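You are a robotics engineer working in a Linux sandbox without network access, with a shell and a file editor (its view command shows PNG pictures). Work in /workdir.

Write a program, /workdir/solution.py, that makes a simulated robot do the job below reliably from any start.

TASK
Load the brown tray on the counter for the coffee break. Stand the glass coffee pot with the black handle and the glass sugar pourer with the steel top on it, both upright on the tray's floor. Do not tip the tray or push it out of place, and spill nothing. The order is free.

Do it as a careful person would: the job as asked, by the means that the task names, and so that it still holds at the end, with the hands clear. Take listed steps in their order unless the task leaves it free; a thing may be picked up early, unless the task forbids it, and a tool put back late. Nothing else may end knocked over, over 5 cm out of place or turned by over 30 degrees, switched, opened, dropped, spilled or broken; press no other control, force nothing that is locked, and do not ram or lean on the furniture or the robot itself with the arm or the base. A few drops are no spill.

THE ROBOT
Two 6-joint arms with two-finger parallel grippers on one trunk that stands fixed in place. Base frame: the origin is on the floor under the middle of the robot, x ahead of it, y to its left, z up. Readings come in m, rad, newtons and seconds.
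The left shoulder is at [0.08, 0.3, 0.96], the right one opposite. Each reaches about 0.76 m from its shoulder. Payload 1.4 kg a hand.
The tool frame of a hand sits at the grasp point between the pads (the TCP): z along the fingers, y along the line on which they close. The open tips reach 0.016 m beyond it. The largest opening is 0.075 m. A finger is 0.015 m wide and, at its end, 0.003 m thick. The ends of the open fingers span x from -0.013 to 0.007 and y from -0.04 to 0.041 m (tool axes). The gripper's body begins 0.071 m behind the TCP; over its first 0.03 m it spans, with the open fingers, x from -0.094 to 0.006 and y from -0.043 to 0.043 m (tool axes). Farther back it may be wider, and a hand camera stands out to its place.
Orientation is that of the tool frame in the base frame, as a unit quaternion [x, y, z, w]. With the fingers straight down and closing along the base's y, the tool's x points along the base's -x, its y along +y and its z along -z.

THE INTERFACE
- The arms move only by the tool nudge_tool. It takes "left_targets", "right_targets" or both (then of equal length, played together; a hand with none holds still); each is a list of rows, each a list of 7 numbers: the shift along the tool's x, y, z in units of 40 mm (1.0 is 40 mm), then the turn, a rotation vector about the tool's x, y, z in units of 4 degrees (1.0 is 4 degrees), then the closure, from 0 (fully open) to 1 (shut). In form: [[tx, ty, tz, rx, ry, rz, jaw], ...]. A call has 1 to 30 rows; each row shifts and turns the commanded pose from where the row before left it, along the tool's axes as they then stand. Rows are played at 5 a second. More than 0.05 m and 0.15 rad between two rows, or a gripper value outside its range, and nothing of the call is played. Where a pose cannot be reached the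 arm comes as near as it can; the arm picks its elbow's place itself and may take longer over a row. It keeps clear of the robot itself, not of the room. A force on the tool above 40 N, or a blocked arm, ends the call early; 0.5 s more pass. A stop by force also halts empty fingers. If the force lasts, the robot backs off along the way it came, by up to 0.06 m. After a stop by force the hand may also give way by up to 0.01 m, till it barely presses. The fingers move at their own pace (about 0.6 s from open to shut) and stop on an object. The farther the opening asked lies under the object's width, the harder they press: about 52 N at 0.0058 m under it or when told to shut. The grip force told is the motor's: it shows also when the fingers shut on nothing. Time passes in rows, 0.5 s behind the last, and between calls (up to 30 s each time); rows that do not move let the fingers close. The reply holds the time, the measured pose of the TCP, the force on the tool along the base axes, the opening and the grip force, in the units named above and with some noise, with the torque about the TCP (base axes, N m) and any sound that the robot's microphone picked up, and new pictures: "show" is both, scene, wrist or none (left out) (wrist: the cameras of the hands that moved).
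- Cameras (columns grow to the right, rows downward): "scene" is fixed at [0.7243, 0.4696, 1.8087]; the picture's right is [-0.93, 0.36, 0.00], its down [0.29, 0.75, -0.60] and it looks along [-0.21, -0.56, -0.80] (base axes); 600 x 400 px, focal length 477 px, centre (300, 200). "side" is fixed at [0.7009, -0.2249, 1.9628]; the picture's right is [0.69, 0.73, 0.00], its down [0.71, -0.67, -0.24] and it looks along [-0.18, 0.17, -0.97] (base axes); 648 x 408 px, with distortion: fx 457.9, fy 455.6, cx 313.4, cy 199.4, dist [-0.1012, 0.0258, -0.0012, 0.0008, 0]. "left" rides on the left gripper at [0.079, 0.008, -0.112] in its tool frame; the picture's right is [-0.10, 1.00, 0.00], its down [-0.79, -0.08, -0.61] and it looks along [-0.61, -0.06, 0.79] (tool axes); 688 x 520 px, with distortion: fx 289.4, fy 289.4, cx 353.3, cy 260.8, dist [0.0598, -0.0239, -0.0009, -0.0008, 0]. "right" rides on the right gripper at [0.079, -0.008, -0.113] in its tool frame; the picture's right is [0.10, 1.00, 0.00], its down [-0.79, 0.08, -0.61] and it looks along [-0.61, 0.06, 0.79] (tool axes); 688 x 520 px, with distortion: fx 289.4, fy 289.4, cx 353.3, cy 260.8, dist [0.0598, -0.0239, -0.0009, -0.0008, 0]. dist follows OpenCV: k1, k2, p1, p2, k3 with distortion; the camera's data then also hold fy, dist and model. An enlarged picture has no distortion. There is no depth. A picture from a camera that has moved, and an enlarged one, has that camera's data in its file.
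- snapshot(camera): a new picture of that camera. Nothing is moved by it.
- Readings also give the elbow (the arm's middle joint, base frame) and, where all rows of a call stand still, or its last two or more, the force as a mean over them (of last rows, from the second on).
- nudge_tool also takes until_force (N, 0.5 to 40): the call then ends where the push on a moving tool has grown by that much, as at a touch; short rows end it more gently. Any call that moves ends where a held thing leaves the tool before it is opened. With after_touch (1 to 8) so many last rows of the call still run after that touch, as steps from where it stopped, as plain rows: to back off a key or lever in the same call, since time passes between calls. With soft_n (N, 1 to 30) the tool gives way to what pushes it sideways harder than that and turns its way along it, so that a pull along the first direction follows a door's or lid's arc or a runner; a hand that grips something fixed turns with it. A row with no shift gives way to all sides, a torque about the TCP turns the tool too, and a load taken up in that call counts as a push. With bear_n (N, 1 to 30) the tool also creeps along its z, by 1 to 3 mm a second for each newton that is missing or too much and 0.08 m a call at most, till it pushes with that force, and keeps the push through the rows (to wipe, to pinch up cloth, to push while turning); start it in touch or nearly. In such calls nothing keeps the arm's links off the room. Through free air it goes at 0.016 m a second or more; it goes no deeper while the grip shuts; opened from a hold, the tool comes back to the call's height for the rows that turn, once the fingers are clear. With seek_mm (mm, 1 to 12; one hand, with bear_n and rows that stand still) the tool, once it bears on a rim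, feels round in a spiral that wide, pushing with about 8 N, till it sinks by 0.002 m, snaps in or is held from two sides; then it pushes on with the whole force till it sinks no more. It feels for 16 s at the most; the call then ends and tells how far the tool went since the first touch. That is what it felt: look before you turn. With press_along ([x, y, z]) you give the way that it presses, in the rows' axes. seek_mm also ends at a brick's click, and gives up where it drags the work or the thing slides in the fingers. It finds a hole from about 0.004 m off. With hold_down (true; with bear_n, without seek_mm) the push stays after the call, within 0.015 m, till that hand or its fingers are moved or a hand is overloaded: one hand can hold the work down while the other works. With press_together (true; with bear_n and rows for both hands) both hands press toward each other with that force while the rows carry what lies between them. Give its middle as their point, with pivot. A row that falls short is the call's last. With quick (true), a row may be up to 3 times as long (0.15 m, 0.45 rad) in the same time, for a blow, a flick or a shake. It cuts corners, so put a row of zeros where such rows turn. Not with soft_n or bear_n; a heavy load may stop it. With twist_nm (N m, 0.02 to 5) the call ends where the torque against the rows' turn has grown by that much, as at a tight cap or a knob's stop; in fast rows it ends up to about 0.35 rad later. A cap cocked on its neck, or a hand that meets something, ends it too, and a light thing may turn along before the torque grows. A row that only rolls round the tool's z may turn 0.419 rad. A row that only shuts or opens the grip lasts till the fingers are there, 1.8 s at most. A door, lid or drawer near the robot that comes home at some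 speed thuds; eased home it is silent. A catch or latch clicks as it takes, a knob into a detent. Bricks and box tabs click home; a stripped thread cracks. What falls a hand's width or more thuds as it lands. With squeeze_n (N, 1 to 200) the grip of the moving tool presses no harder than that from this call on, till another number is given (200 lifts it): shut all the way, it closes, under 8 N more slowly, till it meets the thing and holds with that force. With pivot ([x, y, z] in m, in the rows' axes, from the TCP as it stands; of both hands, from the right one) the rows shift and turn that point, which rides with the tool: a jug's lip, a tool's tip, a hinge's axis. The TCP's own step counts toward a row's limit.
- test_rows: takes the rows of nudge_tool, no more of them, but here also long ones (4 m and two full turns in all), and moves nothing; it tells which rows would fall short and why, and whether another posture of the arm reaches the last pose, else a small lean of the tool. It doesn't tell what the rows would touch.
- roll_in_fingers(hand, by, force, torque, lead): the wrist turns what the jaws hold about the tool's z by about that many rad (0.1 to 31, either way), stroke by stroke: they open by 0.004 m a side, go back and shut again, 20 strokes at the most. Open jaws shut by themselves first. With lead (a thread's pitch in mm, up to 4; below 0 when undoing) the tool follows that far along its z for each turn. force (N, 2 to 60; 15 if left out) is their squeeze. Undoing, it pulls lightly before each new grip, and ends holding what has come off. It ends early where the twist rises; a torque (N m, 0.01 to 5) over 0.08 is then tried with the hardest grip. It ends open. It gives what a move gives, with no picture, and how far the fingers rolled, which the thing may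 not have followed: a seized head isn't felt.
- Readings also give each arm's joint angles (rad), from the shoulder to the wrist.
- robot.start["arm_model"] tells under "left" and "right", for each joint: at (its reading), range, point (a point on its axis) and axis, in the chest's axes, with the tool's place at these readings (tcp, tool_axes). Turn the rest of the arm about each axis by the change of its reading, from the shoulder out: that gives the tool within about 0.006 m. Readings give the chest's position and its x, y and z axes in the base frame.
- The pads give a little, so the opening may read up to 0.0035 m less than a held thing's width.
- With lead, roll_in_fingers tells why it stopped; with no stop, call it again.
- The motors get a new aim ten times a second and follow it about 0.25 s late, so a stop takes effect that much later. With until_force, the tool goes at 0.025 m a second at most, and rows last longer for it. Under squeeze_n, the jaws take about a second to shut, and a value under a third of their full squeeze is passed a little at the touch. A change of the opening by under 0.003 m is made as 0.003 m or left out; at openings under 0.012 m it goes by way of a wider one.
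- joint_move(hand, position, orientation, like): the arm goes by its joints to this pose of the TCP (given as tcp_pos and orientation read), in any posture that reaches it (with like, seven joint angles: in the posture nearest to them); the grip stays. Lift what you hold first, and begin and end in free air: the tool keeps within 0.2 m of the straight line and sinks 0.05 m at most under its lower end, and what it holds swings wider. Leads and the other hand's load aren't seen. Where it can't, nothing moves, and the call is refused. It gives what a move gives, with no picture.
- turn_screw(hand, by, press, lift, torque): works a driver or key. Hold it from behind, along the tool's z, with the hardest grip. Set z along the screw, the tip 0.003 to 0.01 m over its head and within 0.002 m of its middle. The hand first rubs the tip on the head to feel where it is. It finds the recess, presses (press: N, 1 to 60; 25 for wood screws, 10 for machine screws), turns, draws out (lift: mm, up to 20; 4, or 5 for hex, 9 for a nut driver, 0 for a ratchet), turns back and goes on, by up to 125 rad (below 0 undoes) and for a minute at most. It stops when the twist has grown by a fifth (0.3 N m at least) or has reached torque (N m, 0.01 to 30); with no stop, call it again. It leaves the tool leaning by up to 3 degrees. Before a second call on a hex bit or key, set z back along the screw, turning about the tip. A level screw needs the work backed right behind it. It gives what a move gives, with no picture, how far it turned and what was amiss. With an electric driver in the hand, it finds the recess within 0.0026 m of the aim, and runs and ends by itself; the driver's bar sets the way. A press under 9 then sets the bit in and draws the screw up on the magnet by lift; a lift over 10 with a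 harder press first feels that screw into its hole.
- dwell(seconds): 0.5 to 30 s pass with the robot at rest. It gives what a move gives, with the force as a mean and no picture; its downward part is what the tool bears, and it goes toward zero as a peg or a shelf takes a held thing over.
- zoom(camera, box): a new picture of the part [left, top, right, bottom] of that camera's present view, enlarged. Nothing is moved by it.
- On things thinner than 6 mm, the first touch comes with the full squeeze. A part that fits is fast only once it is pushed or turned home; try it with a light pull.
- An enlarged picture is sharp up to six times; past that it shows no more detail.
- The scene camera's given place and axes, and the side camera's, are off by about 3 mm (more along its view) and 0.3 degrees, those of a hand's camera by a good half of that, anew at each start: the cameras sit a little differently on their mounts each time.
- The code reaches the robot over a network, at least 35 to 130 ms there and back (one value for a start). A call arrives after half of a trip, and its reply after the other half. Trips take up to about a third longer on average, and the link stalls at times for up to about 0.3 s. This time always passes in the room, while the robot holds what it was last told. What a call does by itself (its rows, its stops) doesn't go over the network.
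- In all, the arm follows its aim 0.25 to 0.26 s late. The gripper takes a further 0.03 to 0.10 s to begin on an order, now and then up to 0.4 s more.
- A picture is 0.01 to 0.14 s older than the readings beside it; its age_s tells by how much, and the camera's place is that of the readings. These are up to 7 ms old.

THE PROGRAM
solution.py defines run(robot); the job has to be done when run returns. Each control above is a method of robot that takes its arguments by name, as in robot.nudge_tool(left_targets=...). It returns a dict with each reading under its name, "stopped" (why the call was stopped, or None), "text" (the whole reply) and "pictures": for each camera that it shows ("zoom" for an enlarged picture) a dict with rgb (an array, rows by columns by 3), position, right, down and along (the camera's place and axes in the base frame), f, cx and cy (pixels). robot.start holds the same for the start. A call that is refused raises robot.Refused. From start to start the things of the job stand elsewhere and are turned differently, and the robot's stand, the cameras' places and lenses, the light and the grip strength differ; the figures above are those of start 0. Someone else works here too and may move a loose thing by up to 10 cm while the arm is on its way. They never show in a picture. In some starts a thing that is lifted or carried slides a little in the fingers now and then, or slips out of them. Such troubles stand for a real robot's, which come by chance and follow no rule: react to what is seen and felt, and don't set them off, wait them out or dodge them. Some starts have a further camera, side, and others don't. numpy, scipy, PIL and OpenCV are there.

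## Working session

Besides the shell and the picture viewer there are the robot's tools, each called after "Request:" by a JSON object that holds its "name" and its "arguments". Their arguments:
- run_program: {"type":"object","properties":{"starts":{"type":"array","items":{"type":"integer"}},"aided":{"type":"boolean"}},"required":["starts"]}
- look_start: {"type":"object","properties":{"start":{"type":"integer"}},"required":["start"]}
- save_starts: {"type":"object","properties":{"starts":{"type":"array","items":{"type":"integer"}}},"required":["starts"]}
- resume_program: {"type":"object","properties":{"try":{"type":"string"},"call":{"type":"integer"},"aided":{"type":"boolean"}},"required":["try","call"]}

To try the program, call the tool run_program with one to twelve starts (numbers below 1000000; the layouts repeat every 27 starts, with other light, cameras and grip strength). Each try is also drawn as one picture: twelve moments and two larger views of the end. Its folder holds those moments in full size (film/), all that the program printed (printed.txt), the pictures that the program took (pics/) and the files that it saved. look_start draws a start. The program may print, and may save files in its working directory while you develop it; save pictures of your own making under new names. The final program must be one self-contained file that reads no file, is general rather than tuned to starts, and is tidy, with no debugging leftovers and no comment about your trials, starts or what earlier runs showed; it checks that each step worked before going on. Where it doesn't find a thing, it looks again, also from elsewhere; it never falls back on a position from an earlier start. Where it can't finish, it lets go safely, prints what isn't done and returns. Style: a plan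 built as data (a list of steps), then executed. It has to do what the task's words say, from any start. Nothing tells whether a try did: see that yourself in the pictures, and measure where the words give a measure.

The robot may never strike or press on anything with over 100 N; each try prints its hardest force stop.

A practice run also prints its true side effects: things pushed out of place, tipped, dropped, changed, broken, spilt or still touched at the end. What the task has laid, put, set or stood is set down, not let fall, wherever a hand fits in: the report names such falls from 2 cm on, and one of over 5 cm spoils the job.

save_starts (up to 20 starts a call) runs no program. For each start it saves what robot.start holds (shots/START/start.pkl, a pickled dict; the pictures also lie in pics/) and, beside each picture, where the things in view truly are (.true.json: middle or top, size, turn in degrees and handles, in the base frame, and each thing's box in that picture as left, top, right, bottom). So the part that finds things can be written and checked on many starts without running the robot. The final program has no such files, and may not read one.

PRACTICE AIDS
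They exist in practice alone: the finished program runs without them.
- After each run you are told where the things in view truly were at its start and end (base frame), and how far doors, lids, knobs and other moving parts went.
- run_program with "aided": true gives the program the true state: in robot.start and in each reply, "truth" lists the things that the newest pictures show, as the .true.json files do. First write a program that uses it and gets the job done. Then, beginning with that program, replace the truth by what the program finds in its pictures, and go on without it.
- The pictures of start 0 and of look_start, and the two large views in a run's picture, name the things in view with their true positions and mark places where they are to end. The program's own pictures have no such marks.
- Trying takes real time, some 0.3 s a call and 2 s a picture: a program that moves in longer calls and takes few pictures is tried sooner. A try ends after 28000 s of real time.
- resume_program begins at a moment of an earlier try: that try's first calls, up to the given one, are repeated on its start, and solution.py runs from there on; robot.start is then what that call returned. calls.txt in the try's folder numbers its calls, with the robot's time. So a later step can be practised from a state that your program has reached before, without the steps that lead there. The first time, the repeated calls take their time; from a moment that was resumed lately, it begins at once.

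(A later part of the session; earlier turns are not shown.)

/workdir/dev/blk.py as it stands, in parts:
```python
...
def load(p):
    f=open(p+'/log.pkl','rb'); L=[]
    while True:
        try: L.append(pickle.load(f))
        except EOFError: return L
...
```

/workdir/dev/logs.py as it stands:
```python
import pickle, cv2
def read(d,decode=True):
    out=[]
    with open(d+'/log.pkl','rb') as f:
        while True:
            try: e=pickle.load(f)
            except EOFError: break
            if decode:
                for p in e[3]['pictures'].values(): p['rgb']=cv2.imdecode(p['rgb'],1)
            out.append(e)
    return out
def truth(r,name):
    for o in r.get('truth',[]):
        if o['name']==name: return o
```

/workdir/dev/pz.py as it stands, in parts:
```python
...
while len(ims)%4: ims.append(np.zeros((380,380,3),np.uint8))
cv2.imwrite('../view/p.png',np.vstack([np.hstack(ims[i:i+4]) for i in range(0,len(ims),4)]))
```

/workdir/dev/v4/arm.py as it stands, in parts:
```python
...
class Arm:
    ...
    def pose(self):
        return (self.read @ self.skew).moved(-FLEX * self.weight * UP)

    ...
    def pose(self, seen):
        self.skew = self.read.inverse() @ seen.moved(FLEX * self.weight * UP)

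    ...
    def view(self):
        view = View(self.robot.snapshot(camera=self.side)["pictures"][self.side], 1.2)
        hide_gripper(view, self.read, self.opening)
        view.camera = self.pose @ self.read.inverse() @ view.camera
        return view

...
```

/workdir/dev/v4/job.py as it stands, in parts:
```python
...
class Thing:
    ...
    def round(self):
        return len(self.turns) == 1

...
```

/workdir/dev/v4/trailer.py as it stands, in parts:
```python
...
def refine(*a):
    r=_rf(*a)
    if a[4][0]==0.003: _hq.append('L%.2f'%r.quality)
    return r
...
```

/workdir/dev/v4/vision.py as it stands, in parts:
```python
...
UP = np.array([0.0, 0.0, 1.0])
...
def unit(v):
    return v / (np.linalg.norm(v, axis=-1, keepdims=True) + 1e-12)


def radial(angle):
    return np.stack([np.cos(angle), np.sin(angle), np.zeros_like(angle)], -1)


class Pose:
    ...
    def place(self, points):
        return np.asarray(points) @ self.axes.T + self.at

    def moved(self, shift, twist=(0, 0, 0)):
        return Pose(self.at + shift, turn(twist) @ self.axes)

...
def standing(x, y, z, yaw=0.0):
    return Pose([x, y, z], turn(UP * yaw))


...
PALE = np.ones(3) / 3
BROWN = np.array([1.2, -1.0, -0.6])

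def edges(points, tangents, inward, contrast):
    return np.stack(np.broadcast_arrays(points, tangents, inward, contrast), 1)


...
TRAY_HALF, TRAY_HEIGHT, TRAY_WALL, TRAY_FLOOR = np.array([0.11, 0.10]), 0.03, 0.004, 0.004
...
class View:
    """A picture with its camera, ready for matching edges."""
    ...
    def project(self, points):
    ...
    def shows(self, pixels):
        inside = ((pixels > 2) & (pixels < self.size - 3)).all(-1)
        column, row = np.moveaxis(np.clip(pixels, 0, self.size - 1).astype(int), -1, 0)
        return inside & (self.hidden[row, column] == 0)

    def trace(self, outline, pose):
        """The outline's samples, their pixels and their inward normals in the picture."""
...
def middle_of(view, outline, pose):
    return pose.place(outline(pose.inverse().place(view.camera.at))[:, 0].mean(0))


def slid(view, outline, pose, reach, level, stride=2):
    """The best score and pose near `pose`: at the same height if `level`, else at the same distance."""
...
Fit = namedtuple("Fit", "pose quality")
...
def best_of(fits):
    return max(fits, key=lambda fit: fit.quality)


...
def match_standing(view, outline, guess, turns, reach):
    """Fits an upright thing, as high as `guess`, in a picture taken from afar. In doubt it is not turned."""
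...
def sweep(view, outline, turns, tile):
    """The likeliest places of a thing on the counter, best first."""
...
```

View /workdir/view/p.png

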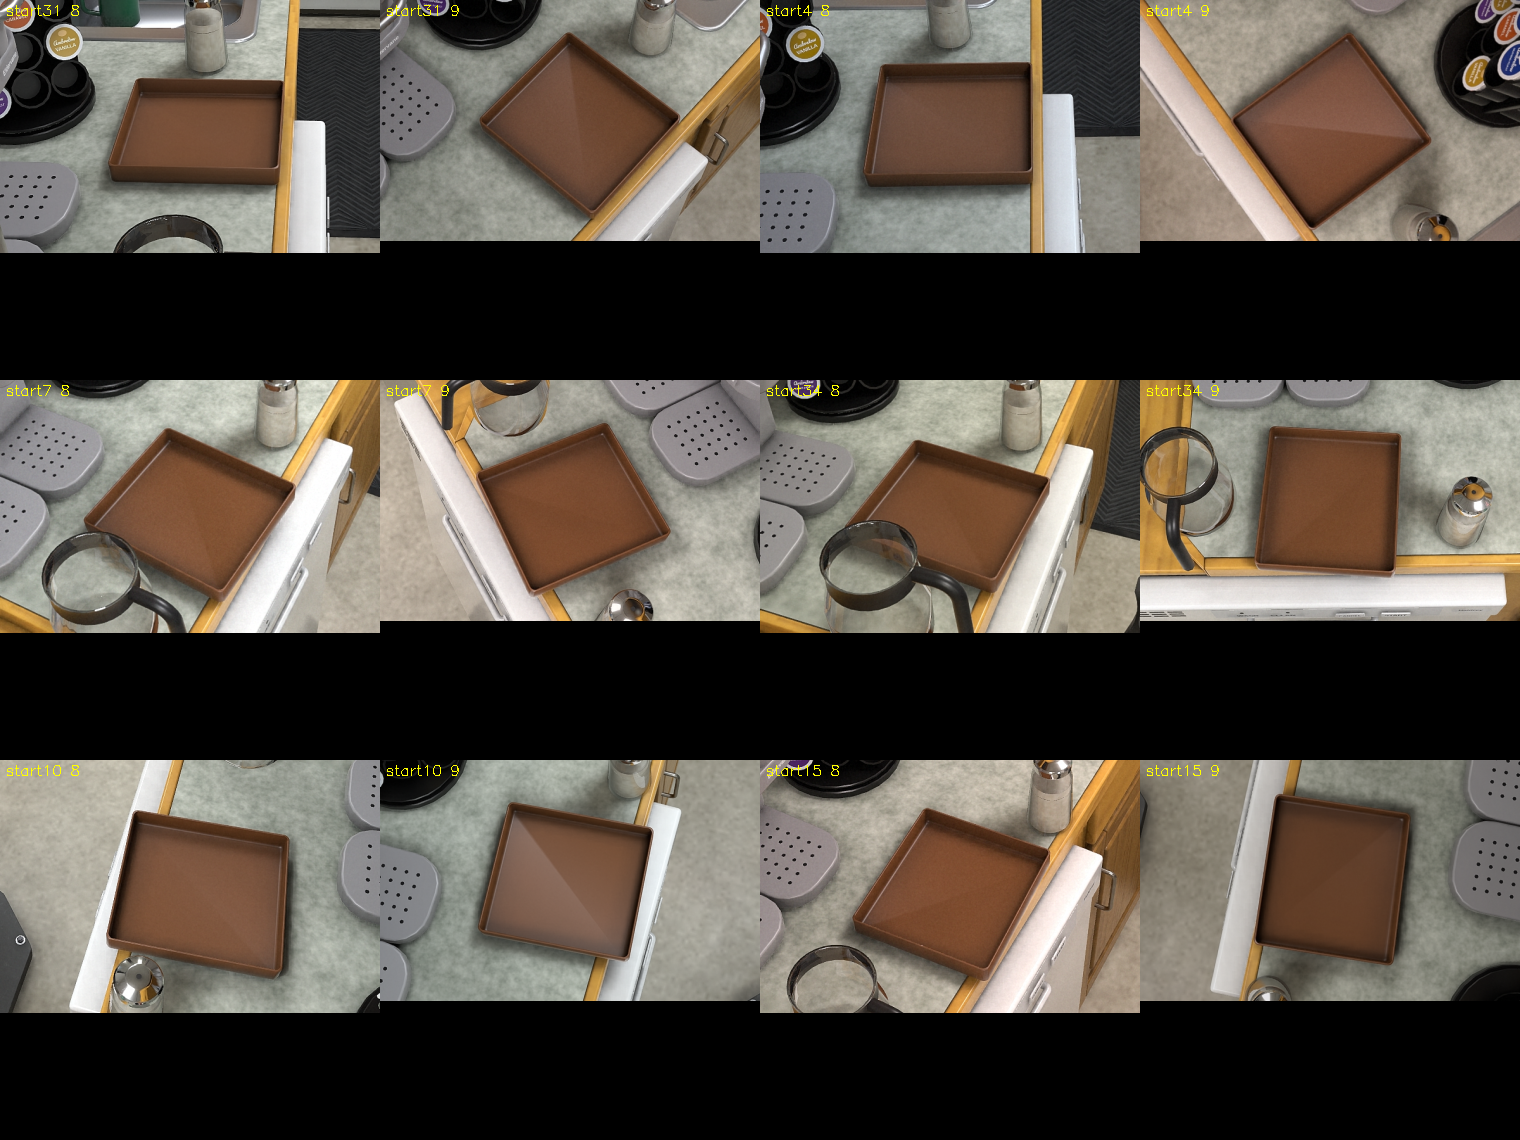

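```bash
cd /workdir/dev && cat > traytest.py <<'EOF'
import sys,glob,pickle,numpy as np
from multiprocessing import Pool
from logs import read
exec(open('vision.py').read())
np.set_printoptions(precision=1,suppress=True,linewidth=200)
def tp(o): return standing(*o['centre'][:2],.91,np.radians(o['yaw']))
def collect():
    out=[]
    for d in sorted(glob.glob('../runs/01[5-7]_*')+glob.glob('../runs/025_*')):
        L=read(d); T={}; n=0
        for i,(tag,name,kw,r) in enumerate(L):
            for o in r.get('truth',[]): T[o['name']]=o
            if name!='zoom' or 'fruit tray' not in T: continue
            p=r['pictures']['zoom']; v=View(p,1.5); g=tp(T['fruit tray'])
            if np.linalg.norm(v.project(g.place(UP*.015))-v.size/2)<25 and p['f']*.17/np.linalg.norm(g.at-v.camera.at)<v.size[1]*.56:
                if tag[:6] in('survey','confir') and n<4: out.append((d[8:],i,kw['camera'],p,T['fruit tray'])); n+=1
    return out
def one(a):
    (d,i,c,p,o),w=a; BROWN[:]=w; v=View(p,1.5); g=tp(o); rs=np.random.RandomState(i)
    f0=match_standing(v,tray_outline,g,[0],0.02); res=[]
    for k in range(4):
        f=match_standing(v,tray_outline,g.moved(np.r_[rs.uniform(-.014,.014,2),0],UP*rs.uniform(-.1,.1)),np.radians(np.arange(-90,90,3)),.025)
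        res.append((f.quality,np.linalg.norm(f.pose.at-f0.pose.at)*1e3))
    return f0.quality,(f0.pose.at-g.at)[:2]*1e3,np.array(res)
if __name__=='__main__':
    import os
    if not os.path.exists('/tmp/trays.pkl'): pickle.dump(collect(),open('/tmp/trays.pkl','wb'))
    C=pickle.load(open('/tmp/trays.pkl','rb')); print(len(C),os.cpu_count())
    for w in eval(sys.argv[1]):
        with Pool(os.cpu_count()) as P: R=P.map(one,[(c,w) for c in C])
        q=np.array([r[0] for r in R]); e=np.array([r[1] for r in R])
        print(w,'q mean %.2f min %.2f'%(q.mean(),q.min()),'rms',np.sqrt((e**2).mean(0)),'bad',[(c[0],c[1],c[2],round(r[0],2),r[2][r[2][:,1].argmax()].round(2).tolist()) for c,r in zip(C,R) if r[2][:,1].max()>2.5])
EOF
time OMP_NUM_THREADS=1 python3 traytest.py "[(1.2,-1,-.6),(.5,-1.6,.6),(.9,-2,.7)]"
```

```text
58 2
(1.2, -1, -0.6) q mean 0.79 min 0.57 rms [3.4 3.7] bad [('015_start10', 7, 'side', np.float64(0.68), [0.91, 2.78]), ('015_start10', 28, 'side', np.float64(0.9), [0.69, 2.84]), ('015_start4', 6, 'scene', np.float64(0.8), [0.94, 15.97]), ('017_start10', 9, 'side', np.float64(0.68), [0.91, 2.78]), ('017_start10', 39, 'side', np.float64(0.92), [0.74, 3.08]), ('017_start15', 9, 'side', np.float64(0.65), [0.8, 4.14]), ('017_start25', 52, 'scene', np.float64(0.64), [0.72, 5.98]), ('017_start4', 8, 'scene', np.float64(0.8), [0.94, 16.05]), ('017_start7', 84, 'scene', np.float64(0.58), [0.6, 15.91]), ('025_start31', 9, 'side', np.float64(0.85), [0.88, 17.85]), ('025_start34', 8, 'scene', np.float64(0.78), [0.66, 14.42]), ('025_start34', 54, 'scene', np.float64(0.57), [0.6, 16.13]), ('025_start34', 55, 'side', np.float64(0.64), [0.71, 4.38]), ('025_start4', 8, 'scene', np.float64(0.8), [0.94, 16.04]), ('025_start7', 52, 'scene', np.float64(0.58), [0.59, 15.85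])]
(0.5, -1.6, 0.6) q mean 0.72 min 0.50 rms [4.  3.8] bad [('015_start10', 28, 'side', np.float64(0.63), [0.67, 2.57]), ('017_start15', 9, 'side', np.float64(0.68), [0.63, 7.31]), ('017_start25', 52, 'scene', np.float64(0.68), [0.65, 5.09]), ('025_start34', 54, 'scene', np.float64(0.57), [0.57, 18.6]), ('025_start34', 55, 'side', np.float64(0.66), [0.59, 9.84]), ('025_start7', 52, 'scene', np.float64(0.73), [0.5, 14.79]), ('025_start7', 53, 'side', np.float64(0.63), [0.6, 8.72])]
(0.9, -2, 0.7) q mean 0.79 min 0.57 rms [3.8 3.8] bad [('025_start34', 54, 'scene', np.float64(0.57), [0.79, 3.37]), ('025_start34', 55, 'side', np.float64(0.72), [0.52, 3.08])]
real	1m35.574s
user	2m42.622s
sys	0m1.061s
```

```bash
cd /workdir/dev && cat > traytest2.py <<'EOF'
from traytest import *
import traytest
def ms(view, outline, guess, turns, reach, lee):
    starts = sorted((slid(view, outline, guess.moved(0, UP * yaw), reach, True) for yaw in turns), key=lambda start: -start[0])
    starts = [slid(view, outline, guess, reach, True), *starts[:3]]
    unturned, *others = (refine(view, outline, pose, pose, lee) for _, pose in starts)
    pose, quality = best_of([unturned, *(fit for fit in others if fit.quality > unturned.quality + 0.03)])
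    ray = middle_of(view, outline, pose) - view.camera.at
    in_view = view.shows(view.trace(outline, pose)[1]).mean()
    return Fit(pose.moved(ray * (guess.at[2] - pose.at[2]) / ray[2]), quality * min(1.0, 2 * in_view)),pose.at[2]-guess.at[2]
def one(a):
    (d,i,c,p,o),w,lee=a; BROWN[:]=w; v=View(p,1.5); g=tp(o); rs=np.random.RandomState(i)
    f0,dz=ms(v,tray_outline,g,[0],0.02,lee); res=[]
    for k in range(4):
        f,z=ms(v,tray_outline,g.moved(np.r_[rs.uniform(-.014,.014,2),0],UP*rs.uniform(-.1,.1)),np.radians(np.arange(-90,90,3)),.025,lee)
        res.append((f.quality,np.linalg.norm(f.pose.at-f0.pose.at)*1e3,z*1e3,np.degrees(f.pose.lean)))
    return f0.quality,np.r_[(f0.pose.at-g.at)[:2]*1e3,np.degrees(f0.pose.yaw-g.yaw)],np.array(res),dz*1e3,np.degrees(f0.pose.lean)
if __name__=='__main__':
    C=pickle.load(open('/tmp/trays.pkl','rb'))
    for w,lee in eval(sys.argv[1]):
        with Pool(2) as P: R=P.map(one,[(c,w,lee) for c in C])
        q=np.array([r[0] for r in R]); e=np.array([r[1] for r in R])
        print(w,lee,'q mean %.2f min %.2f'%(q.mean(),q.min()),'rms',np.sqrt((e**2).mean(0)),'dz',np.percentile([r[3] for r in R],[0,25,50,75,100]),'lean',np.percentile([r[4] for r in R],[50,90,100]))
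        for c,r in zip(C,R):
            if r[2][:,1].max()>2.5: print('   ',c[0],c[1],c[2],'%.2f'%r[0],r[2][r[2][:,1].argmax()].round(2).tolist())
EOF
time OMP_NUM_THREADS=1 python3 traytest2.py "[((1.2,-1,-.6),[.02]*5+[.1]),((.9,-2,.7),[.02]*5+[.1]),((.9,-2,.7),[.02,.02,.004,.003,.003,.1]),((.9,-2,.7),[.02,.02,.002,.001,.001,.1])]"
```

```text
(1.2, -1, -0.6) [0.02, 0.02, 0.02, 0.02, 0.02, 0.1] q mean 0.79 min 0.57 rms [3.4 3.7 0.5] dz [-20.8 -12.4 -10.8  -5.8   0.2] lean [0.7 1.2 1.9]
    015_start10 7 side 0.68 [0.91, 2.78, -17.88, 0.45]
    015_start10 28 side 0.90 [0.69, 2.84, 0.56, 0.13]
    015_start4 6 scene 0.80 [0.94, 15.97, -10.88, 0.67]
    017_start10 9 side 0.68 [0.91, 2.78, -17.89, 0.45]
    017_start10 39 side 0.92 [0.74, 3.08, -10.4, 0.7]
    017_start15 9 side 0.65 [0.8, 4.14, -1.99, 0.09]
    017_start25 52 scene 0.64 [0.72, 5.98, -17.5, 0.27]
    017_start4 8 scene 0.80 [0.94, 16.05, -11.63, 0.59]
    017_start7 84 scene 0.58 [0.6, 15.91, 13.71, 0.32]
    025_start31 9 side 0.85 [0.88, 17.85, -16.78, 0.48]
    025_start34 8 scene 0.78 [0.66, 14.42, 11.63, 0.57]
    025_start34 54 scene 0.57 [0.6, 16.13, 11.12, 0.27]
    025_start34 55 side 0.64 [0.71, 4.38, -8.72, 0.78]
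    025_start4 8 scene 0.80 [0.94, 16.04, -11.63, 0.59]
    025_start7 52 scene 0.58 [0.59, 15.85, 15.22, 0.15]
(0.9, -2, 0.7) [0.02, 0.02, 0.02, 0.02, 0.02, 0.1] q mean 0.79 min 0.57 rms [3.8 3.8 0.4] dz [-15.8  -9.9  -8.2  -5.1   5.9] lean [0.5 1.2 1.8]
    025_start34 54 scene 0.57 [0.79, 3.37, -15.92, 0.24]
    025_start34 55 side 0.72 [0.52, 3.08, -7.02, 0.24]
(0.9, -2, 0.7) [0.02, 0.02, 0.004, 0.003, 0.003, 0.1] q mean 0.69 min 0.46 rms [3.9 3.6 0.4] dz [-12.1  -6.6  -4.3  -2.3   3.4] lean [0.  0.1 0.1]
    015_start0 6 scene 0.73 [0.57, 14.0, 2.72, 0.03]
    015_start0 23 scene 0.68 [0.54, 13.99, 2.81, 0.03]
    015_start1 6 scene 0.65 [0.66, 3.32, -1.67, 0.03]
    017_start10 8 scene 0.78 [0.6, 4.32, -2.79, 0.03]
    017_start15 54 scene 0.52 [0.58, 19.31, -1.57, 0.03]
    017_start19 8 scene 0.55 [0.6, 4.23, -0.84, 0.02]
    017_start19 9 side 0.59 [0.61, 2.61, -1.85, 0.01]
    017_start19 25 scene 0.57 [0.61, 4.4, -0.58, 0.02]
    017_start19 26 side 0.61 [0.62, 2.51, -2.32, 0.01]
    025_start31 8 scene 0.65 [0.68, 4.95, -5.8, 0.06]
    025_start34 8 scene 0.71 [0.5, 3.23, -0.3, 0.01]
    025_start34 9 side 0.63 [0.64, 3.22, -2.19, 0.0]
    025_start34 54 scene 0.46 [0.67, 4.63, -12.11, 0.07]
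    025_start34 55 side 0.58 [0.48, 4.8, -4.47, 0.01]
(0.9, -2, 0.7) [0.02, 0.02, 0.002, 0.001, 0.001, 0.1] q mean 0.59 min 0.42 rms [4.1 3.8 0.5] dz [-3.3 -1.2 -0.6 -0.1  0.3] lean [0. 0. 0.]
    015_start0 6 scene 0.44 [0.55, 12.13, 0.73, 0.0]
    015_start0 23 scene 0.42 [0.52, 16.65, 0.31, 0.0]
    015_start1 6 scene 0.65 [0.65, 3.51, -0.98, 0.0]
    015_start10 7 side 0.54 [0.55, 2.67, -0.26, 0.0]
    015_start10 28 side 0.60 [0.54, 2.59, 0.14, 0.0]
    015_start25 68 scene 0.46 [0.49, 4.78, -0.22, 0.0]
    015_start4 6 scene 0.50 [0.53, 3.27, -1.15, 0.0]
    015_start7 6 scene 0.47 [0.46, 19.18, -0.14, 0.0]
    015_start7 61 side 0.49 [0.53, 14.05, 0.19, 0.0]
    017_start10 8 scene 0.71 [0.59, 3.5, -1.77, 0.01]
    017_start10 9 side 0.54 [0.56, 2.7, -0.03, 0.0]
    017_start10 39 side 0.58 [0.55, 2.61, 0.15, 0.0]
    017_start15 8 scene 0.45 [0.51, 14.59, -0.48, 0.0]
    017_start15 54 scene 0.48 [0.58, 19.16, -0.55, 0.0]
    017_start19 8 scene 0.54 [0.59, 4.31, -0.4, 0.0]
    017_start19 9 side 0.58 [0.59, 2.92, -0.52, 0.0]
    017_start19 25 scene 0.57 [0.61, 4.4, -0.3, 0.0]
    017_start19 26 side 0.60 [0.6, 2.76, -1.06, 0.0]
    017_start4 8 scene 0.46 [0.49, 3.96, -0.83, 0.0]
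    017_start7 8 scene 0.47 [0.51, 11.42, -0.16, 0.0]
    017_start7 84 scene 0.42 [0.43, 9.88, -0.03, 0.0]
    017_start7 85 side 0.49 [0.52, 14.09, 0.37, 0.0]
    025_start31 8 scene 0.47 [0.56, 6.37, -1.46, 0.0]
    025_start31 9 side 0.53 [0.66, 16.34, -0.42, 0.0]
    025_start34 8 scene 0.48 [0.44, 20.44, 0.01, 0.0]
    025_start34 9 side 0.62 [0.61, 3.55, -0.79, 0.0]
    025_start34 54 scene 0.45 [0.47, 15.93, 0.05, 0.0]
    025_start34 55 side 0.50 [0.43, 11.67, -0.12, 0.0]
    025_start4 8 scene 0.46 [0.49, 3.98, -0.8, 0.0]
    025_start7 8 scene 0.47 [0.51, 11.43, -0.16, 0.0]
    025_start7 53 side 0.49 [0.52, 20.57, -0.02, 0.0]
real	1m53.707s
user	3m21.119s
sys	0m4.280s
```

```bash
cd /workdir/dev && cat > traytest3.py <<'EOF'
from traytest import *
import json
def one(a):
    n,w=a; BROWN[:]=w; S=pickle.load(open(f'../shots/{n}/start.pkl','rb')); out=[]
    for c in('scene','side'):
        if c not in S['pictures']: continue
        j=json.load(open(glob.glob(f'../shots/{n}/pics/*{c}.true.json')[0])); j=j if isinstance(j,list) else j.get('things',j.get('truth'))
        o=[o for o in j if o['name']=='fruit tray']
        if not o: continue
        P=sweep(View(S['pictures'][c],1.0),tray_outline,np.radians(np.arange(-90,90,6)),.15)[:3]
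        d=[np.linalg.norm((p.at-tp(o[0]).at)[:2])*1e3 for p in P]; out.append((n,c,int(np.argmin(d)),round(min(d))))
    return out
if __name__=='__main__':
    for w in eval(sys.argv[1]):
        with Pool(2) as P: R=sum(P.map(one,[(n,w) for n in range(40)]),[])
        print(w,len(R),[r for r in R if r[2] or r[3]>16])
EOF
time OMP_NUM_THREADS=1 python3 traytest3.py "[(1.2,-1,-.6),(.9,-2,.7)]"
cat > traytest4.py <<'EOF'
from traytest import *
def mk(fi,ti):
  def ol(eye):
    parts = []
    for index, out in enumerate(radial(np.arange(4) * np.pi / 2)):
        along = np.cross(UP, out)
        half, length = TRAY_HALF[index % 2], TRAY_HALF[1 - index % 2] - 0.012
        line = out * half + np.linspace(-length, length, 22)[:, None] * along
        if eye @ out > half: parts.append(edges(line-fi*out, along, UP - out, BROWN))
        else: parts.append(edges(line + UP * TRAY_HEIGHT-ti*out, along, -UP - out, BROWN))
    return np.concatenate(parts)
  return ol
BROWN[:]=(.9,-2,.7); C=pickle.load(open('/tmp/trays.pkl','rb')); V=[(View(c[3],1.5),tp(c[4])) for c in C]
for fi,ti in((0,0),(.0015,0),(.0007,.0007),(0,.0015),(.002,.0005)):
    R=[]
    for v,g in V:
        ol=mk(fi,ti); p=slid(v,ol,g,.012,True)[1]; f=refine(v,ol,p,p,[.02]*5+[.1]); ray=middle_of(v,ol,f.pose)-v.camera.at
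        e=f.pose.at+ray*(g.at[2]-f.pose.at[2])/ray[2]-g.at; u=unit(ray*[1,1,0])
        R.append([f.quality*100,(f.pose.at[2]-.91)*1e3,np.degrees(f.pose.lean),e@u*1e3,np.linalg.norm(e)*1e3])
    print(fi,ti,np.median(R,0),np.mean(R,0))
EOF
python3 traytest4.py
```

```text
(1.2, -1, -0.6) 80 [(13, 'scene', 0, 19), (22, 'scene', 0, 17), (37, 'scene', 0, 20)]
(0.9, -2, 0.7) 80 [(5, 'scene', 0, 18), (13, 'scene', 0, 21), (18, 'scene', 1, 14), (31, 'scene', 2, 16), (32, 'scene', 2, 15), (37, 'scene', 2, 19)]
0 0 [79.6 -8.   0.4  0.2  4.8] [78.8 -8.1  0.5 -0.2  4.8]
0.0015 0 [80.  -3.5  0.5 -1.   4.1] [80.2 -4.5  0.6 -1.4  4.8]
0.0007 0.0007 [79.6 -3.1  0.5 -0.2  4.7] [79.5 -3.3  0.6 -0.5  4.7]
0 0.0015 [77.1 -3.   0.4  0.3  4.6] [78.3 -3.1  0.5  0.4  4.5]
0.002 0.0005 [79.9  0.   0.5 -1.3  4. ] [79.5 -0.6  0.6 -1.6  4.7]
real	3m0.635s
user	5m43.069s
sys	0m3.100s
```

```bash
cd /workdir/dev && (OMP_NUM_THREADS=1 python3 traytest2.py "[((1.1,-1.9,.5),[.02]*5+[.1]),((1.3,-2.1,.55),[.02]*5+[.1])]"; OMP_NUM_THREADS=1 python3 traytest3.py "[(1.1,-1.9,.5),(1.3,-2.1,.55)]")
```

```text
(1.1, -1.9, 0.5) [0.02, 0.02, 0.02, 0.02, 0.02, 0.1] q mean 0.82 min 0.66 rms [3.7 3.7 0.4] dz [-18.3 -10.4  -9.   -4.4   2.3] lean [0.5 1.1 1.8]
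    015_start10 7 side 0.66 [0.87, 2.81, -17.11, 0.25]
    015_start7 60 scene 0.77 [0.62, 9.74, -14.63, 0.37]
(1.3, -2.1, 0.55) [0.02, 0.02, 0.02, 0.02, 0.02, 0.1] q mean 0.83 min 0.68 rms [3.6 3.7 0.4] dz [-18.8 -13.3  -9.6  -4.3   0.9] lean [0.5 1.3 1.9]
    015_start10 7 side 0.70 [0.92, 2.78, -12.56, 0.77]
    015_start10 28 side 0.70 [0.9, 2.82, -11.74, 0.73]
    017_start10 39 side 0.89 [0.9, 3.02, -12.4, 0.73]
(1.1, -1.9, 0.5) 80 [(5, 'scene', 0, 18), (13, 'scene', 0, 21), (18, 'scene', 1, 14), (31, 'scene', 2, 16), (32, 'scene', 0, 20)]
(1.3, -2.1, 0.55) 80 [(5, 'scene', 0, 18), (13, 'scene', 0, 21), (18, 'scene', 1, 13), (31, 'scene', 2, 19), (32, 'scene', 0, 20)]
```

```bash
cd /workdir/dev && sed -i 's/^BROWN = np.array(\[1.2, -1.0, -0.6\])/BROWN = np.array([1.3, -2.1, 0.55])      # blind to the yellow of wood/' vision.py && cat > traytest5.py <<'EOF'
from traytest import *
import json
for n in (18,31,32,37):
    S=pickle.load(open(f'../shots/{n}/start.pkl','rb')); c='scene'
    v=View(S['pictures'][c],1.0); P=sweep(v,tray_outline,np.radians(np.arange(-90,90,6)),.15)[:3]
    j=json.load(open(glob.glob(f'../shots/{n}/pics/*{c}.true.json')[0])); j=j if isinstance(j,list) else j.get('things',j.get('truth'))
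    o=[o for o in j if o['name']=='fruit tray'][0]; print(n,o['centre'],o['yaw'])
    for p in P:
        f=match_standing(v,tray_outline,p,np.radians(np.arange(-90,90,3)),.025)
        print('   ',p.at*1e3,'%.0f'%np.degrees(p.yaw),'slide %.2f'%slid(v,tray_outline,p,.01,True,1)[0],'->',f.pose.at*1e3,'%.0f q %.2f'%(np.degrees(f.pose.yaw),f.quality))
EOF
python3 traytest5.py
```

```text
18 [0.625, -0.069, 0.925] 93.0
    [627.6 -88.9 910. ] 0 slide 0.30 -> [625.6 -66.5 910. ] -87 q 0.89
    [625.2 -55.7 910. ] -90 slide 0.47 -> [625.6 -66.5 910. ] -87 q 0.89
    [640.  -20.6 910. ] -90 slide 0.18 -> [625.6 -66.5 910. ] -87 q 0.89
31 [0.649, -0.212, 0.925] 0.0
    [ 643.2 -192.8  910. ] 0 slide 0.57 -> [ 642.8 -203.8  910. ] 0 q 0.94
    [ 704.9 -706.9  910. ] -90 slide 0.19 -> [ 689.5 -748.3  910. ] -90 q 0.44
    [ 641.6 -229.8  910. ] -90 slide 0.35 -> [ 642.9 -203.8  910. ] 0 q 0.94
32 [0.616, -0.094, 0.925] -7.0
    [597.5 -86.6 910. ] 84 slide 0.39 -> [614.8 -89.8 910. ] -7 q 0.84
    [ 613.8 -115.7  910. ] 84 slide 0.27 -> [614.8 -89.8 910. ] -7 q 0.84
    [638.8 -91.7 910. ] 84 slide 0.35 -> [614.8 -89.8 910. ] -7 q 0.84
37 [0.611, -0.092, 0.925] 4.0
    [604.6 -88.1 910. ] -84 slide 0.33 -> [617.  -86.8 910. ] 4 q 0.89
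    [626.6 -61.6 910. ] -84 slide 0.24 -> [617.  -86.8 910. ] -175 q 0.89
    [ 722.2 -520.8  910. ] 0 slide 0.26 -> [ 718.5 -514.2  910. ] 1 q 0.36
```

```bash
cd /workdir/dev && python3 - <<'EOF'
import json,glob,numpy as np
for n in range(27):
    T={}
    for f in glob.glob(f'../shots/{n}/pics/*.true.json'):
        j=json.load(open(f)); j=j if isinstance(j,list) else j.get('things',j.get('truth'))
        for o in j: T[o['name']]=o
    if n==0: print([(k,o['centre'],o.get('size')) for k,o in T.items()])
    print(n,[(k[:6],[round(c*1e3) for c in T[k]['centre'][:2]],T[k]['yaw']) for k in('fruit tray','glass carafe','sugar pourer')])
EOF
cat rect.py | head -30; cat t5.py
```

```text
[('glass carafe', [0.652, 0.14, 0.982], [0.177, 0.117, 0.143]), ('fruit tray', [0.683, -0.11, 0.925], [0.22, 0.2, 0.03]), ('sugar pourer', [0.647, -0.36, 0.977], [0.068, 0.068, 0.135]), ('dishwasher cancel key', [0.524, -0.086, 0.826], None)]
0 [('fruit ', [683, -110], 106.0), ('glass ', [652, 140], 180.0), ('sugar ', [647, -360], 160.0)]
1 [('fruit ', [622, -36], -20.0), ('glass ', [602, 190], 180.0), ('sugar ', [717, -290], -114.0)]
2 [('fruit ', [610, -72], -173.0), ('glass ', [602, 140], 180.0), ('sugar ', [662, -303], -25.0)]
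3 [('fruit ', [640, -30], -90.0), ('glass ', [602, 190], 180.0), ('sugar ', [689, -225], -28.0)]
4 [('fruit ', [649, -212], 0.0), ('glass ', [602, 140], 180.0), ('sugar ', [666, -397], -177.0)]
5 [('fruit ', [616, -94], -7.0), ('glass ', [602, 140], 180.0), ('sugar ', [564, -356], -140.0)]
6 [('fruit ', [662, -14], -89.0), ('glass ', [602, 190], 180.0), ('sugar ', [614, -352], -18.0)]
7 [('fruit ', [624, 41], 176.0), ('glass ', [602, 240], 180.0), ('sugar ', [584, -148], -95.0)]
8 [('fruit ', [638, -20], -171.0), ('glass ', [602, 240], 180.0), ('sugar ', [605, -234], 123.0)]
9 [('fruit ', [638, 3], 179.0), ('glass ', [602, 240], 180.0), ('sugar ', [626, -193], -99.0)]
10 [('fruit ', [611, -92], 4.0), ('glass ', [602, 190], 180.0), ('sugar ', [567, -274], -53.0)]
11 [('fruit ', [633, -10], -179.0), ('glass ', [602, 190], 180.0), ('sugar ', [632, -193], -173.0)]
12 [('fruit ', [627, 6], 5.0), ('glass ', [602, 240], 180.0), ('sugar ', [606, -224], -76.0)]
13 [('fruit ', [626, -51], -169.0), ('glass ', [602, 190], 180.0), ('sugar ', [567, -355], 3.0)]
14 [('fruit ', [603, 21], 94.0), ('glass ', [602, 240], 180.0), ('sugar ', [584, -167], -85.0)]
15 [('fruit ', [670, -69], 93.0), ('glass ', [652, 190], 180.0), ('sugar ', [615, -258], 104.0)]
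16 [('fruit ', [637, -15], 179.0), ('glass ', [602, 190], 180.0), ('sugar ', [572, -378], 9.0)]
17 [('fruit ', [659, -19], -86.0), ('glass ', [602, 190], 180.0), ('sugar ', [641, -334], 62.0)]
18 [('fruit ', [625, -69], 93.0), ('glass ', [602, 190], 180.0), ('sugar ', [577, -375], -80.0)]
19 [('fruit ', [633, -4], -67.0), ('glass ', [602, 240], 180.0), ('sugar ', [607, -203], 168.0)]
20 [('fruit ', [640, -30], -90.0), ('glass ', [602, 190], 180.0), ('sugar ', [691, -257], -179.0)]
21 [('fruit ', [616, -71], -172.0), ('glass ', [602, 140], 180.0), ('sugar ', [599, -361], -63.0)]
22 [('fruit ', [618, -22], -166.0), ('glass ', [602, 190], 180.0), ('sugar ', [600, -345], -49.0)]
23 [('fruit ', [651, -59], 176.0), ('glass ', [602, 140], 180.0), ('sugar ', [619, -408], -143.0)]
24 [('fruit ', [636, -54], -11.0), ('glass ', [602, 140], 180.0), ('sugar ', [654, -382], -1.0)]
25 [('fruit ', [643, -70], -76.0), ('glass ', [602, 140], 180.0), ('sugar ', [729, -294], -7.0)]
26 [('fruit ', [632, -39], 6.0), ('glass ', [602, 190], 180.0), ('sugar ', [691, -260], -40.0)]
# re-project a picture on a vertical plane through a point, with a mm grid, to read profiles off
import sys; sys.path.insert(0,'dev')
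from cam import *
from mont import mont
def rect(path,o,u,v,ur,vr,s=4):
    p=load(path); U,V=np.meshgrid(np.arange(ur[0]*s,ur[1]*s)/s,np.arange(vr[1]*s,vr[0]*s,-1)/s)
    X=np.array(o)+U[...,None]*1e-3*np.array(u)+V[...,None]*1e-3*np.array(v)
    m=(proj(p,X)-.5).astype(np.float32); im=cv2.remap(p['rgb'][:,:,::-1].copy(),m[...,0],m[...,1],cv2.INTER_CUBIC)
    im=(255*(im/255.)**.7).astype(np.uint8); g=im.copy()
    for a in range(ur[0],ur[1],10):
        cv2.line(g,((a-ur[0])*s,0),((a-ur[0])*s,9999),(0,255,0),1)
    for b in range(vr[0],vr[1],10):
        cv2.line(g,(0,(vr[1]-b)*s),(9999,(vr[1]-b)*s),(0,255,0),1)
    im=cv2.addWeighted(im,.75,g,.25,0)
    for a in range(ur[0],ur[1],20): cv2.putText(im,str(a),((a-ur[0])*s,12),0,.4,(0,0,255),1)
    for b in range(vr[0],vr[1],10): cv2.putText(im,str(b),(0,(vr[1]-b)*s),0,.4,(0,0,255),1)
    return im
if __name__=='__main__':
    a=rect('runs/004_start5/pics/001_zoom.png',[.632,.14,.91],[-1,0,0],[0,0,1],(-80,140),(-20,200))
    b=rect('runs/004_start10/pics/001_zoom.png',[.632,.19,.91],[-1,0,0],[0,0,1],(-80,140),(-20,200))
    mont([a,b],2,'view/a.png')
    a=rect('runs/006_start10/pics/009_zoom.png',[.632,.19,.91],[0,-1,0],[0,0,1],(-80,80),(-40,180))
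    b=rect('runs/006_start10/pics/025_zoom.png',[.619,-.325,.91],[0,-1,0],[0,0,1],(-80,80),(-40,180))
    mont([a,b],2,'view/b.png')
import sys,glob,time,pickle,json
exec(''.join(open('/workdir/dev/'+f).read() for f in ('vision.py','arm.py','job.py')))
sys.path.insert(0,'/workdir/dev'); from mont import mont
def true_pose(o):
    y=np.radians(o['yaw']); c=np.array(o['centre'])
    if o['name']=='glass carafe': c=c-.03*radial(np.array(y))
    return standing(c[0],c[1],o['foot_top_z'][0],y)
class R: pass
ims=[]
for s in range(27):
    r=R(); r.start=pickle.load(open(f'/workdir/shots/{s}/start.pkl','rb')); T={}
    for f in glob.glob(f'/workdir/shots/{s}/pics/*.true.json'):
        j=json.load(open(f)); j=j if isinstance(j,list) else j.get('things',j.get('truth'))
        for o in j: T[o['name']]=o
    job=Job(r); pot,pourer=job.things; pot.arm,pourer.arm=job.arms
    for t,n in ((job.tray,'fruit tray'),(pot,'glass carafe'),(pourer,'sugar pourer')): t.pose=true_pose(T[n])
    im=np.full((200,330,3),255,np.uint8); P=lambda p:(int(165-(p[1]-job.tray.pose.at[1])*500),int(80-(p[0]-job.tray.pose.at[0])*500))
    cv2.polylines(im,[np.array([P(job.tray.pose.place([a*.106,b*.096,0])) for a,b in ((1,1),(1,-1),(-1,-1),(-1,1))])],True,(0,60,120),1,16)
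    t0=time.time(); txt=''
    for t,c in ((pot,(0,0,0)),(pourer,(200,0,0))):
        job.choose(t)
        for p in (t.pose,t.spot):
            for a,_,rad in t.discs: cv2.circle(im,P(p.place([a,0,0])),int(rad*500),c,1,16)
        for a,b,rad in HAND_DISCS: cv2.circle(im,P(t.spot.place([a+t.grip[0],b,0])),int(rad*500),(200,200,200),1,16)
        tool=t.tool_at(t.spot.moved(UP*.04)); t.arm.weight=t.weight; t.arm.centre=(tool.inverse()@t.spot.moved(UP*.04)).place(UP*.07); a=t.arm.aim_at(t.arm.solve(tool,t.arm.angles),np.array([0,-1,-1,-1,0,0]))
        txt+=' | %s wall %.0f head %.0f spare %.0f'%(t.grip[1:],1e3*wall_gaps(job.tray.pose,t.spot.at[:2],t.radius).min(),np.degrees(wrapped(t.spot.yaw+np.pi)),1e3*t.arm.spare_reach(a.at,a.axes))
        t.pose=t.spot; t.loaded=True
    print(s,txt,'gap %.0f'%(1e3*(np.linalg.norm(pot.pose.at-pourer.pose.at)-.0925)),'%.1fs'%(time.time()-t0))
    cv2.putText(im,str(s),(5,15),0,.5,(0,0,255)); ims.append(im)
mont(ims,6,'/workdir/view/plan.png')
```

```bash
cd /workdir/dev && cat > top.py <<'EOF'
import sys,pickle,numpy as np
exec(open('vision.py').read())
ims=[]
for n in map(int,sys.argv[1:]):
    S=pickle.load(open(f'../shots/{n}/start.pkl','rb')); v=View(S['pictures']['side'])
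    X,Y=np.meshgrid(np.arange(1.0,.45,-.002),np.arange(.5,-.6,-.002),indexing='ij')
    m=v.project(np.stack([X,Y,0*X+.92],-1)).astype(np.float32); im=cv2.remap(v.rgb[:,:,::-1].copy(),m[...,0],m[...,1],cv2.INTER_CUBIC)
    for x in(.5,.6,.7,.8,.9): r=int((1-x)*500); cv2.line(im,(0,r),(12,r),(0,0,255)); cv2.line(im,(538,r),(550,r),(0,0,255)); cv2.putText(im,str(x),(14,r+4),0,.35,(0,0,255))
    for y in(.4,.2,0,-.2,-.4): c=int((.5-y)*500); cv2.line(im,(c,265),(c,275),(0,0,255)); cv2.putText(im,str(y),(c-8,262),0,.35,(0,0,255))
    cv2.putText(im,str(n),(40,15),0,.5,(0,255,255)); ims.append(im)
cv2.imwrite('../view/p.png',np.vstack([np.hstack(ims[i:i+2]) for i in range(0,len(ims),2)]))
EOF
python3 top.py 0 1 7 25
```

```text
(no output)
```

View /workdir/view/p.png

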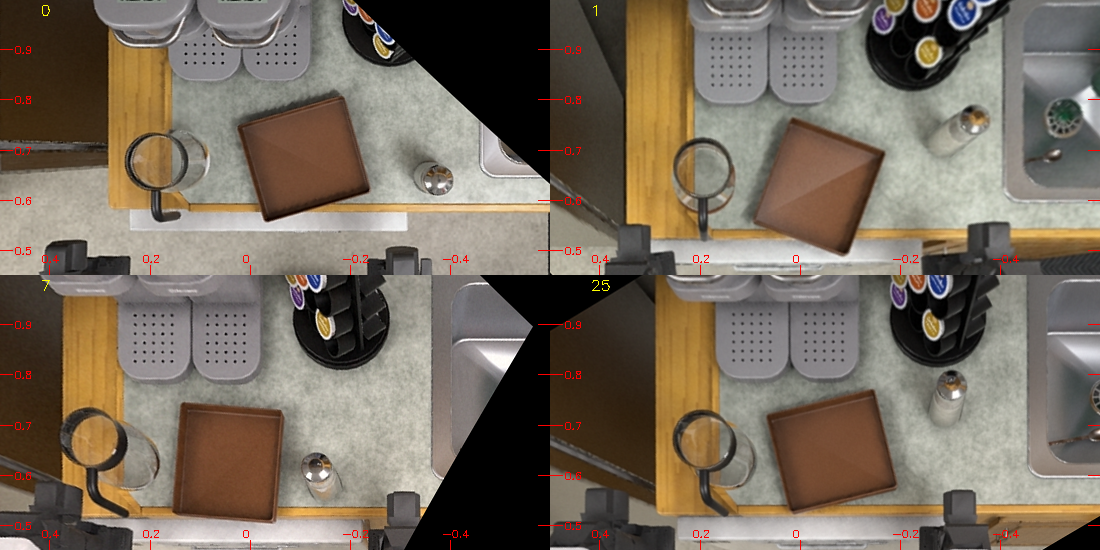

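```bash
cd /workdir/dev && for r in 025_start4 025_start7 025_start34 017_start10 017_start15 017_start19 017_start25; do echo "== $r"; awk '/^(LIFT|CARRY)/{p=1; printf "%s %s:",$1,$2; next} /^[A-Z]/{if(p)print ""; p=0} p&&/move miss/{gsub(/[\[\]]/," "); printf " z%s W%s",$5,$10}' ../runs/$r/diag.txt; done; cat fr5.py | head -50
```

```text
== 025_start4
LIFT coffee: z1.3 W3.32CARRY coffee: z2.3 W3.44 z1.1 W3.37
LIFT sugar: z3.7 W4.32CARRY sugar: z1.3 W4.28 z0.3 W4.40
== 025_start7
LIFT coffee: z2.9 W3.28CARRY coffee: z-0.3 W3.41
LIFT sugar: z5. W4.15 z5.5 W4.33 z-1.5 W4.22CARRY sugar: z0.1 W4.35 z-4.2 W4.21
== 025_start34
LIFT coffee: z3.2 W3.28CARRY coffee: z1.2 W3.33 z-1.4 W3.30
LIFT sugar: z5.1 W4.28CARRY sugar: z-0.8 W4.29 z1.5 W4.57
== 017_start10
LIFT coffee:
LIFT coffee: z0.2 W3.33CARRY coffee: z-0.2 W3.30 z-1.6 W3.28
LIFT sugar: z1.3 W4.32CARRY sugar: z0.6 W4.49
== 017_start15
LIFT coffee: z1.1 W3.36CARRY coffee: z0.4 W3.40 z0.3 W3.48
LIFT sugar: z1.8 W4.26CARRY sugar: z-2.4 W4.11
== 017_start19
LIFT coffee: z1.8 W3.27 z0.7 W3.37CARRY coffee: z-2.4 W3.28
LIFT sugar: z2.1 W4.28CARRY sugar: z-5.6 W4.11
== 017_start25
LIFT coffee: z0.8 W3.37CARRY coffee: z-2.5 W3.27
LIFT sugar: z-0.2 W4.48CARRY sugar: z4.2 W4.33 z3.7 W4.34
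import pickle,numpy as np
np.set_printoptions(precision=2,suppress=True,linewidth=200)
D=pickle.load(open('fr2.pkl','rb'))
from scipy.optimize import least_squares
K=np.array([80,80,80,10,10,10.])
A=np.array([.18,0,0,0,.24,.22]); B=np.array([0,1.8,1.7,4.9,0,0])
for run in sorted({(d['run'],d['s']) for d in D}):
    X=[];y=[]
    for d in D:
        if (d['run'],d['s'])!=run or d['n']>=30: continue
        for j in range(6):
            if abs(np.degrees(d['dq'][j]))>0.8 and np.sign(d['dq'][j])==np.sign(d['late'][j]):
                e=np.eye(6)[j]
                X.append(np.r_[np.degrees(d['lev'][j]/K[j])*(d['held']>0),e*np.sign(d['dq'][j])*(A[j]+B[j]*abs(d['lev0'][j])),e]); y.append(np.degrees(d['lag'][j]))
    X=np.array(X);y=np.array(y); p0=np.r_[3.8,np.ones(6),np.zeros(6)]
    r=least_squares(lambda p:np.r_[X@p-y,0.3*(p-p0)[1:],0.01*(p-p0)[:1]],p0,loss='soft_l1',f_scale=.2)
    res=X@r.x-y
    print(run,len(y),'W',r.x[:1],'fr',r.x[1:7],'bias',r.x[7:],'res',np.median(abs(res)).round(2),np.percentile(abs(res),90).round(2))
```

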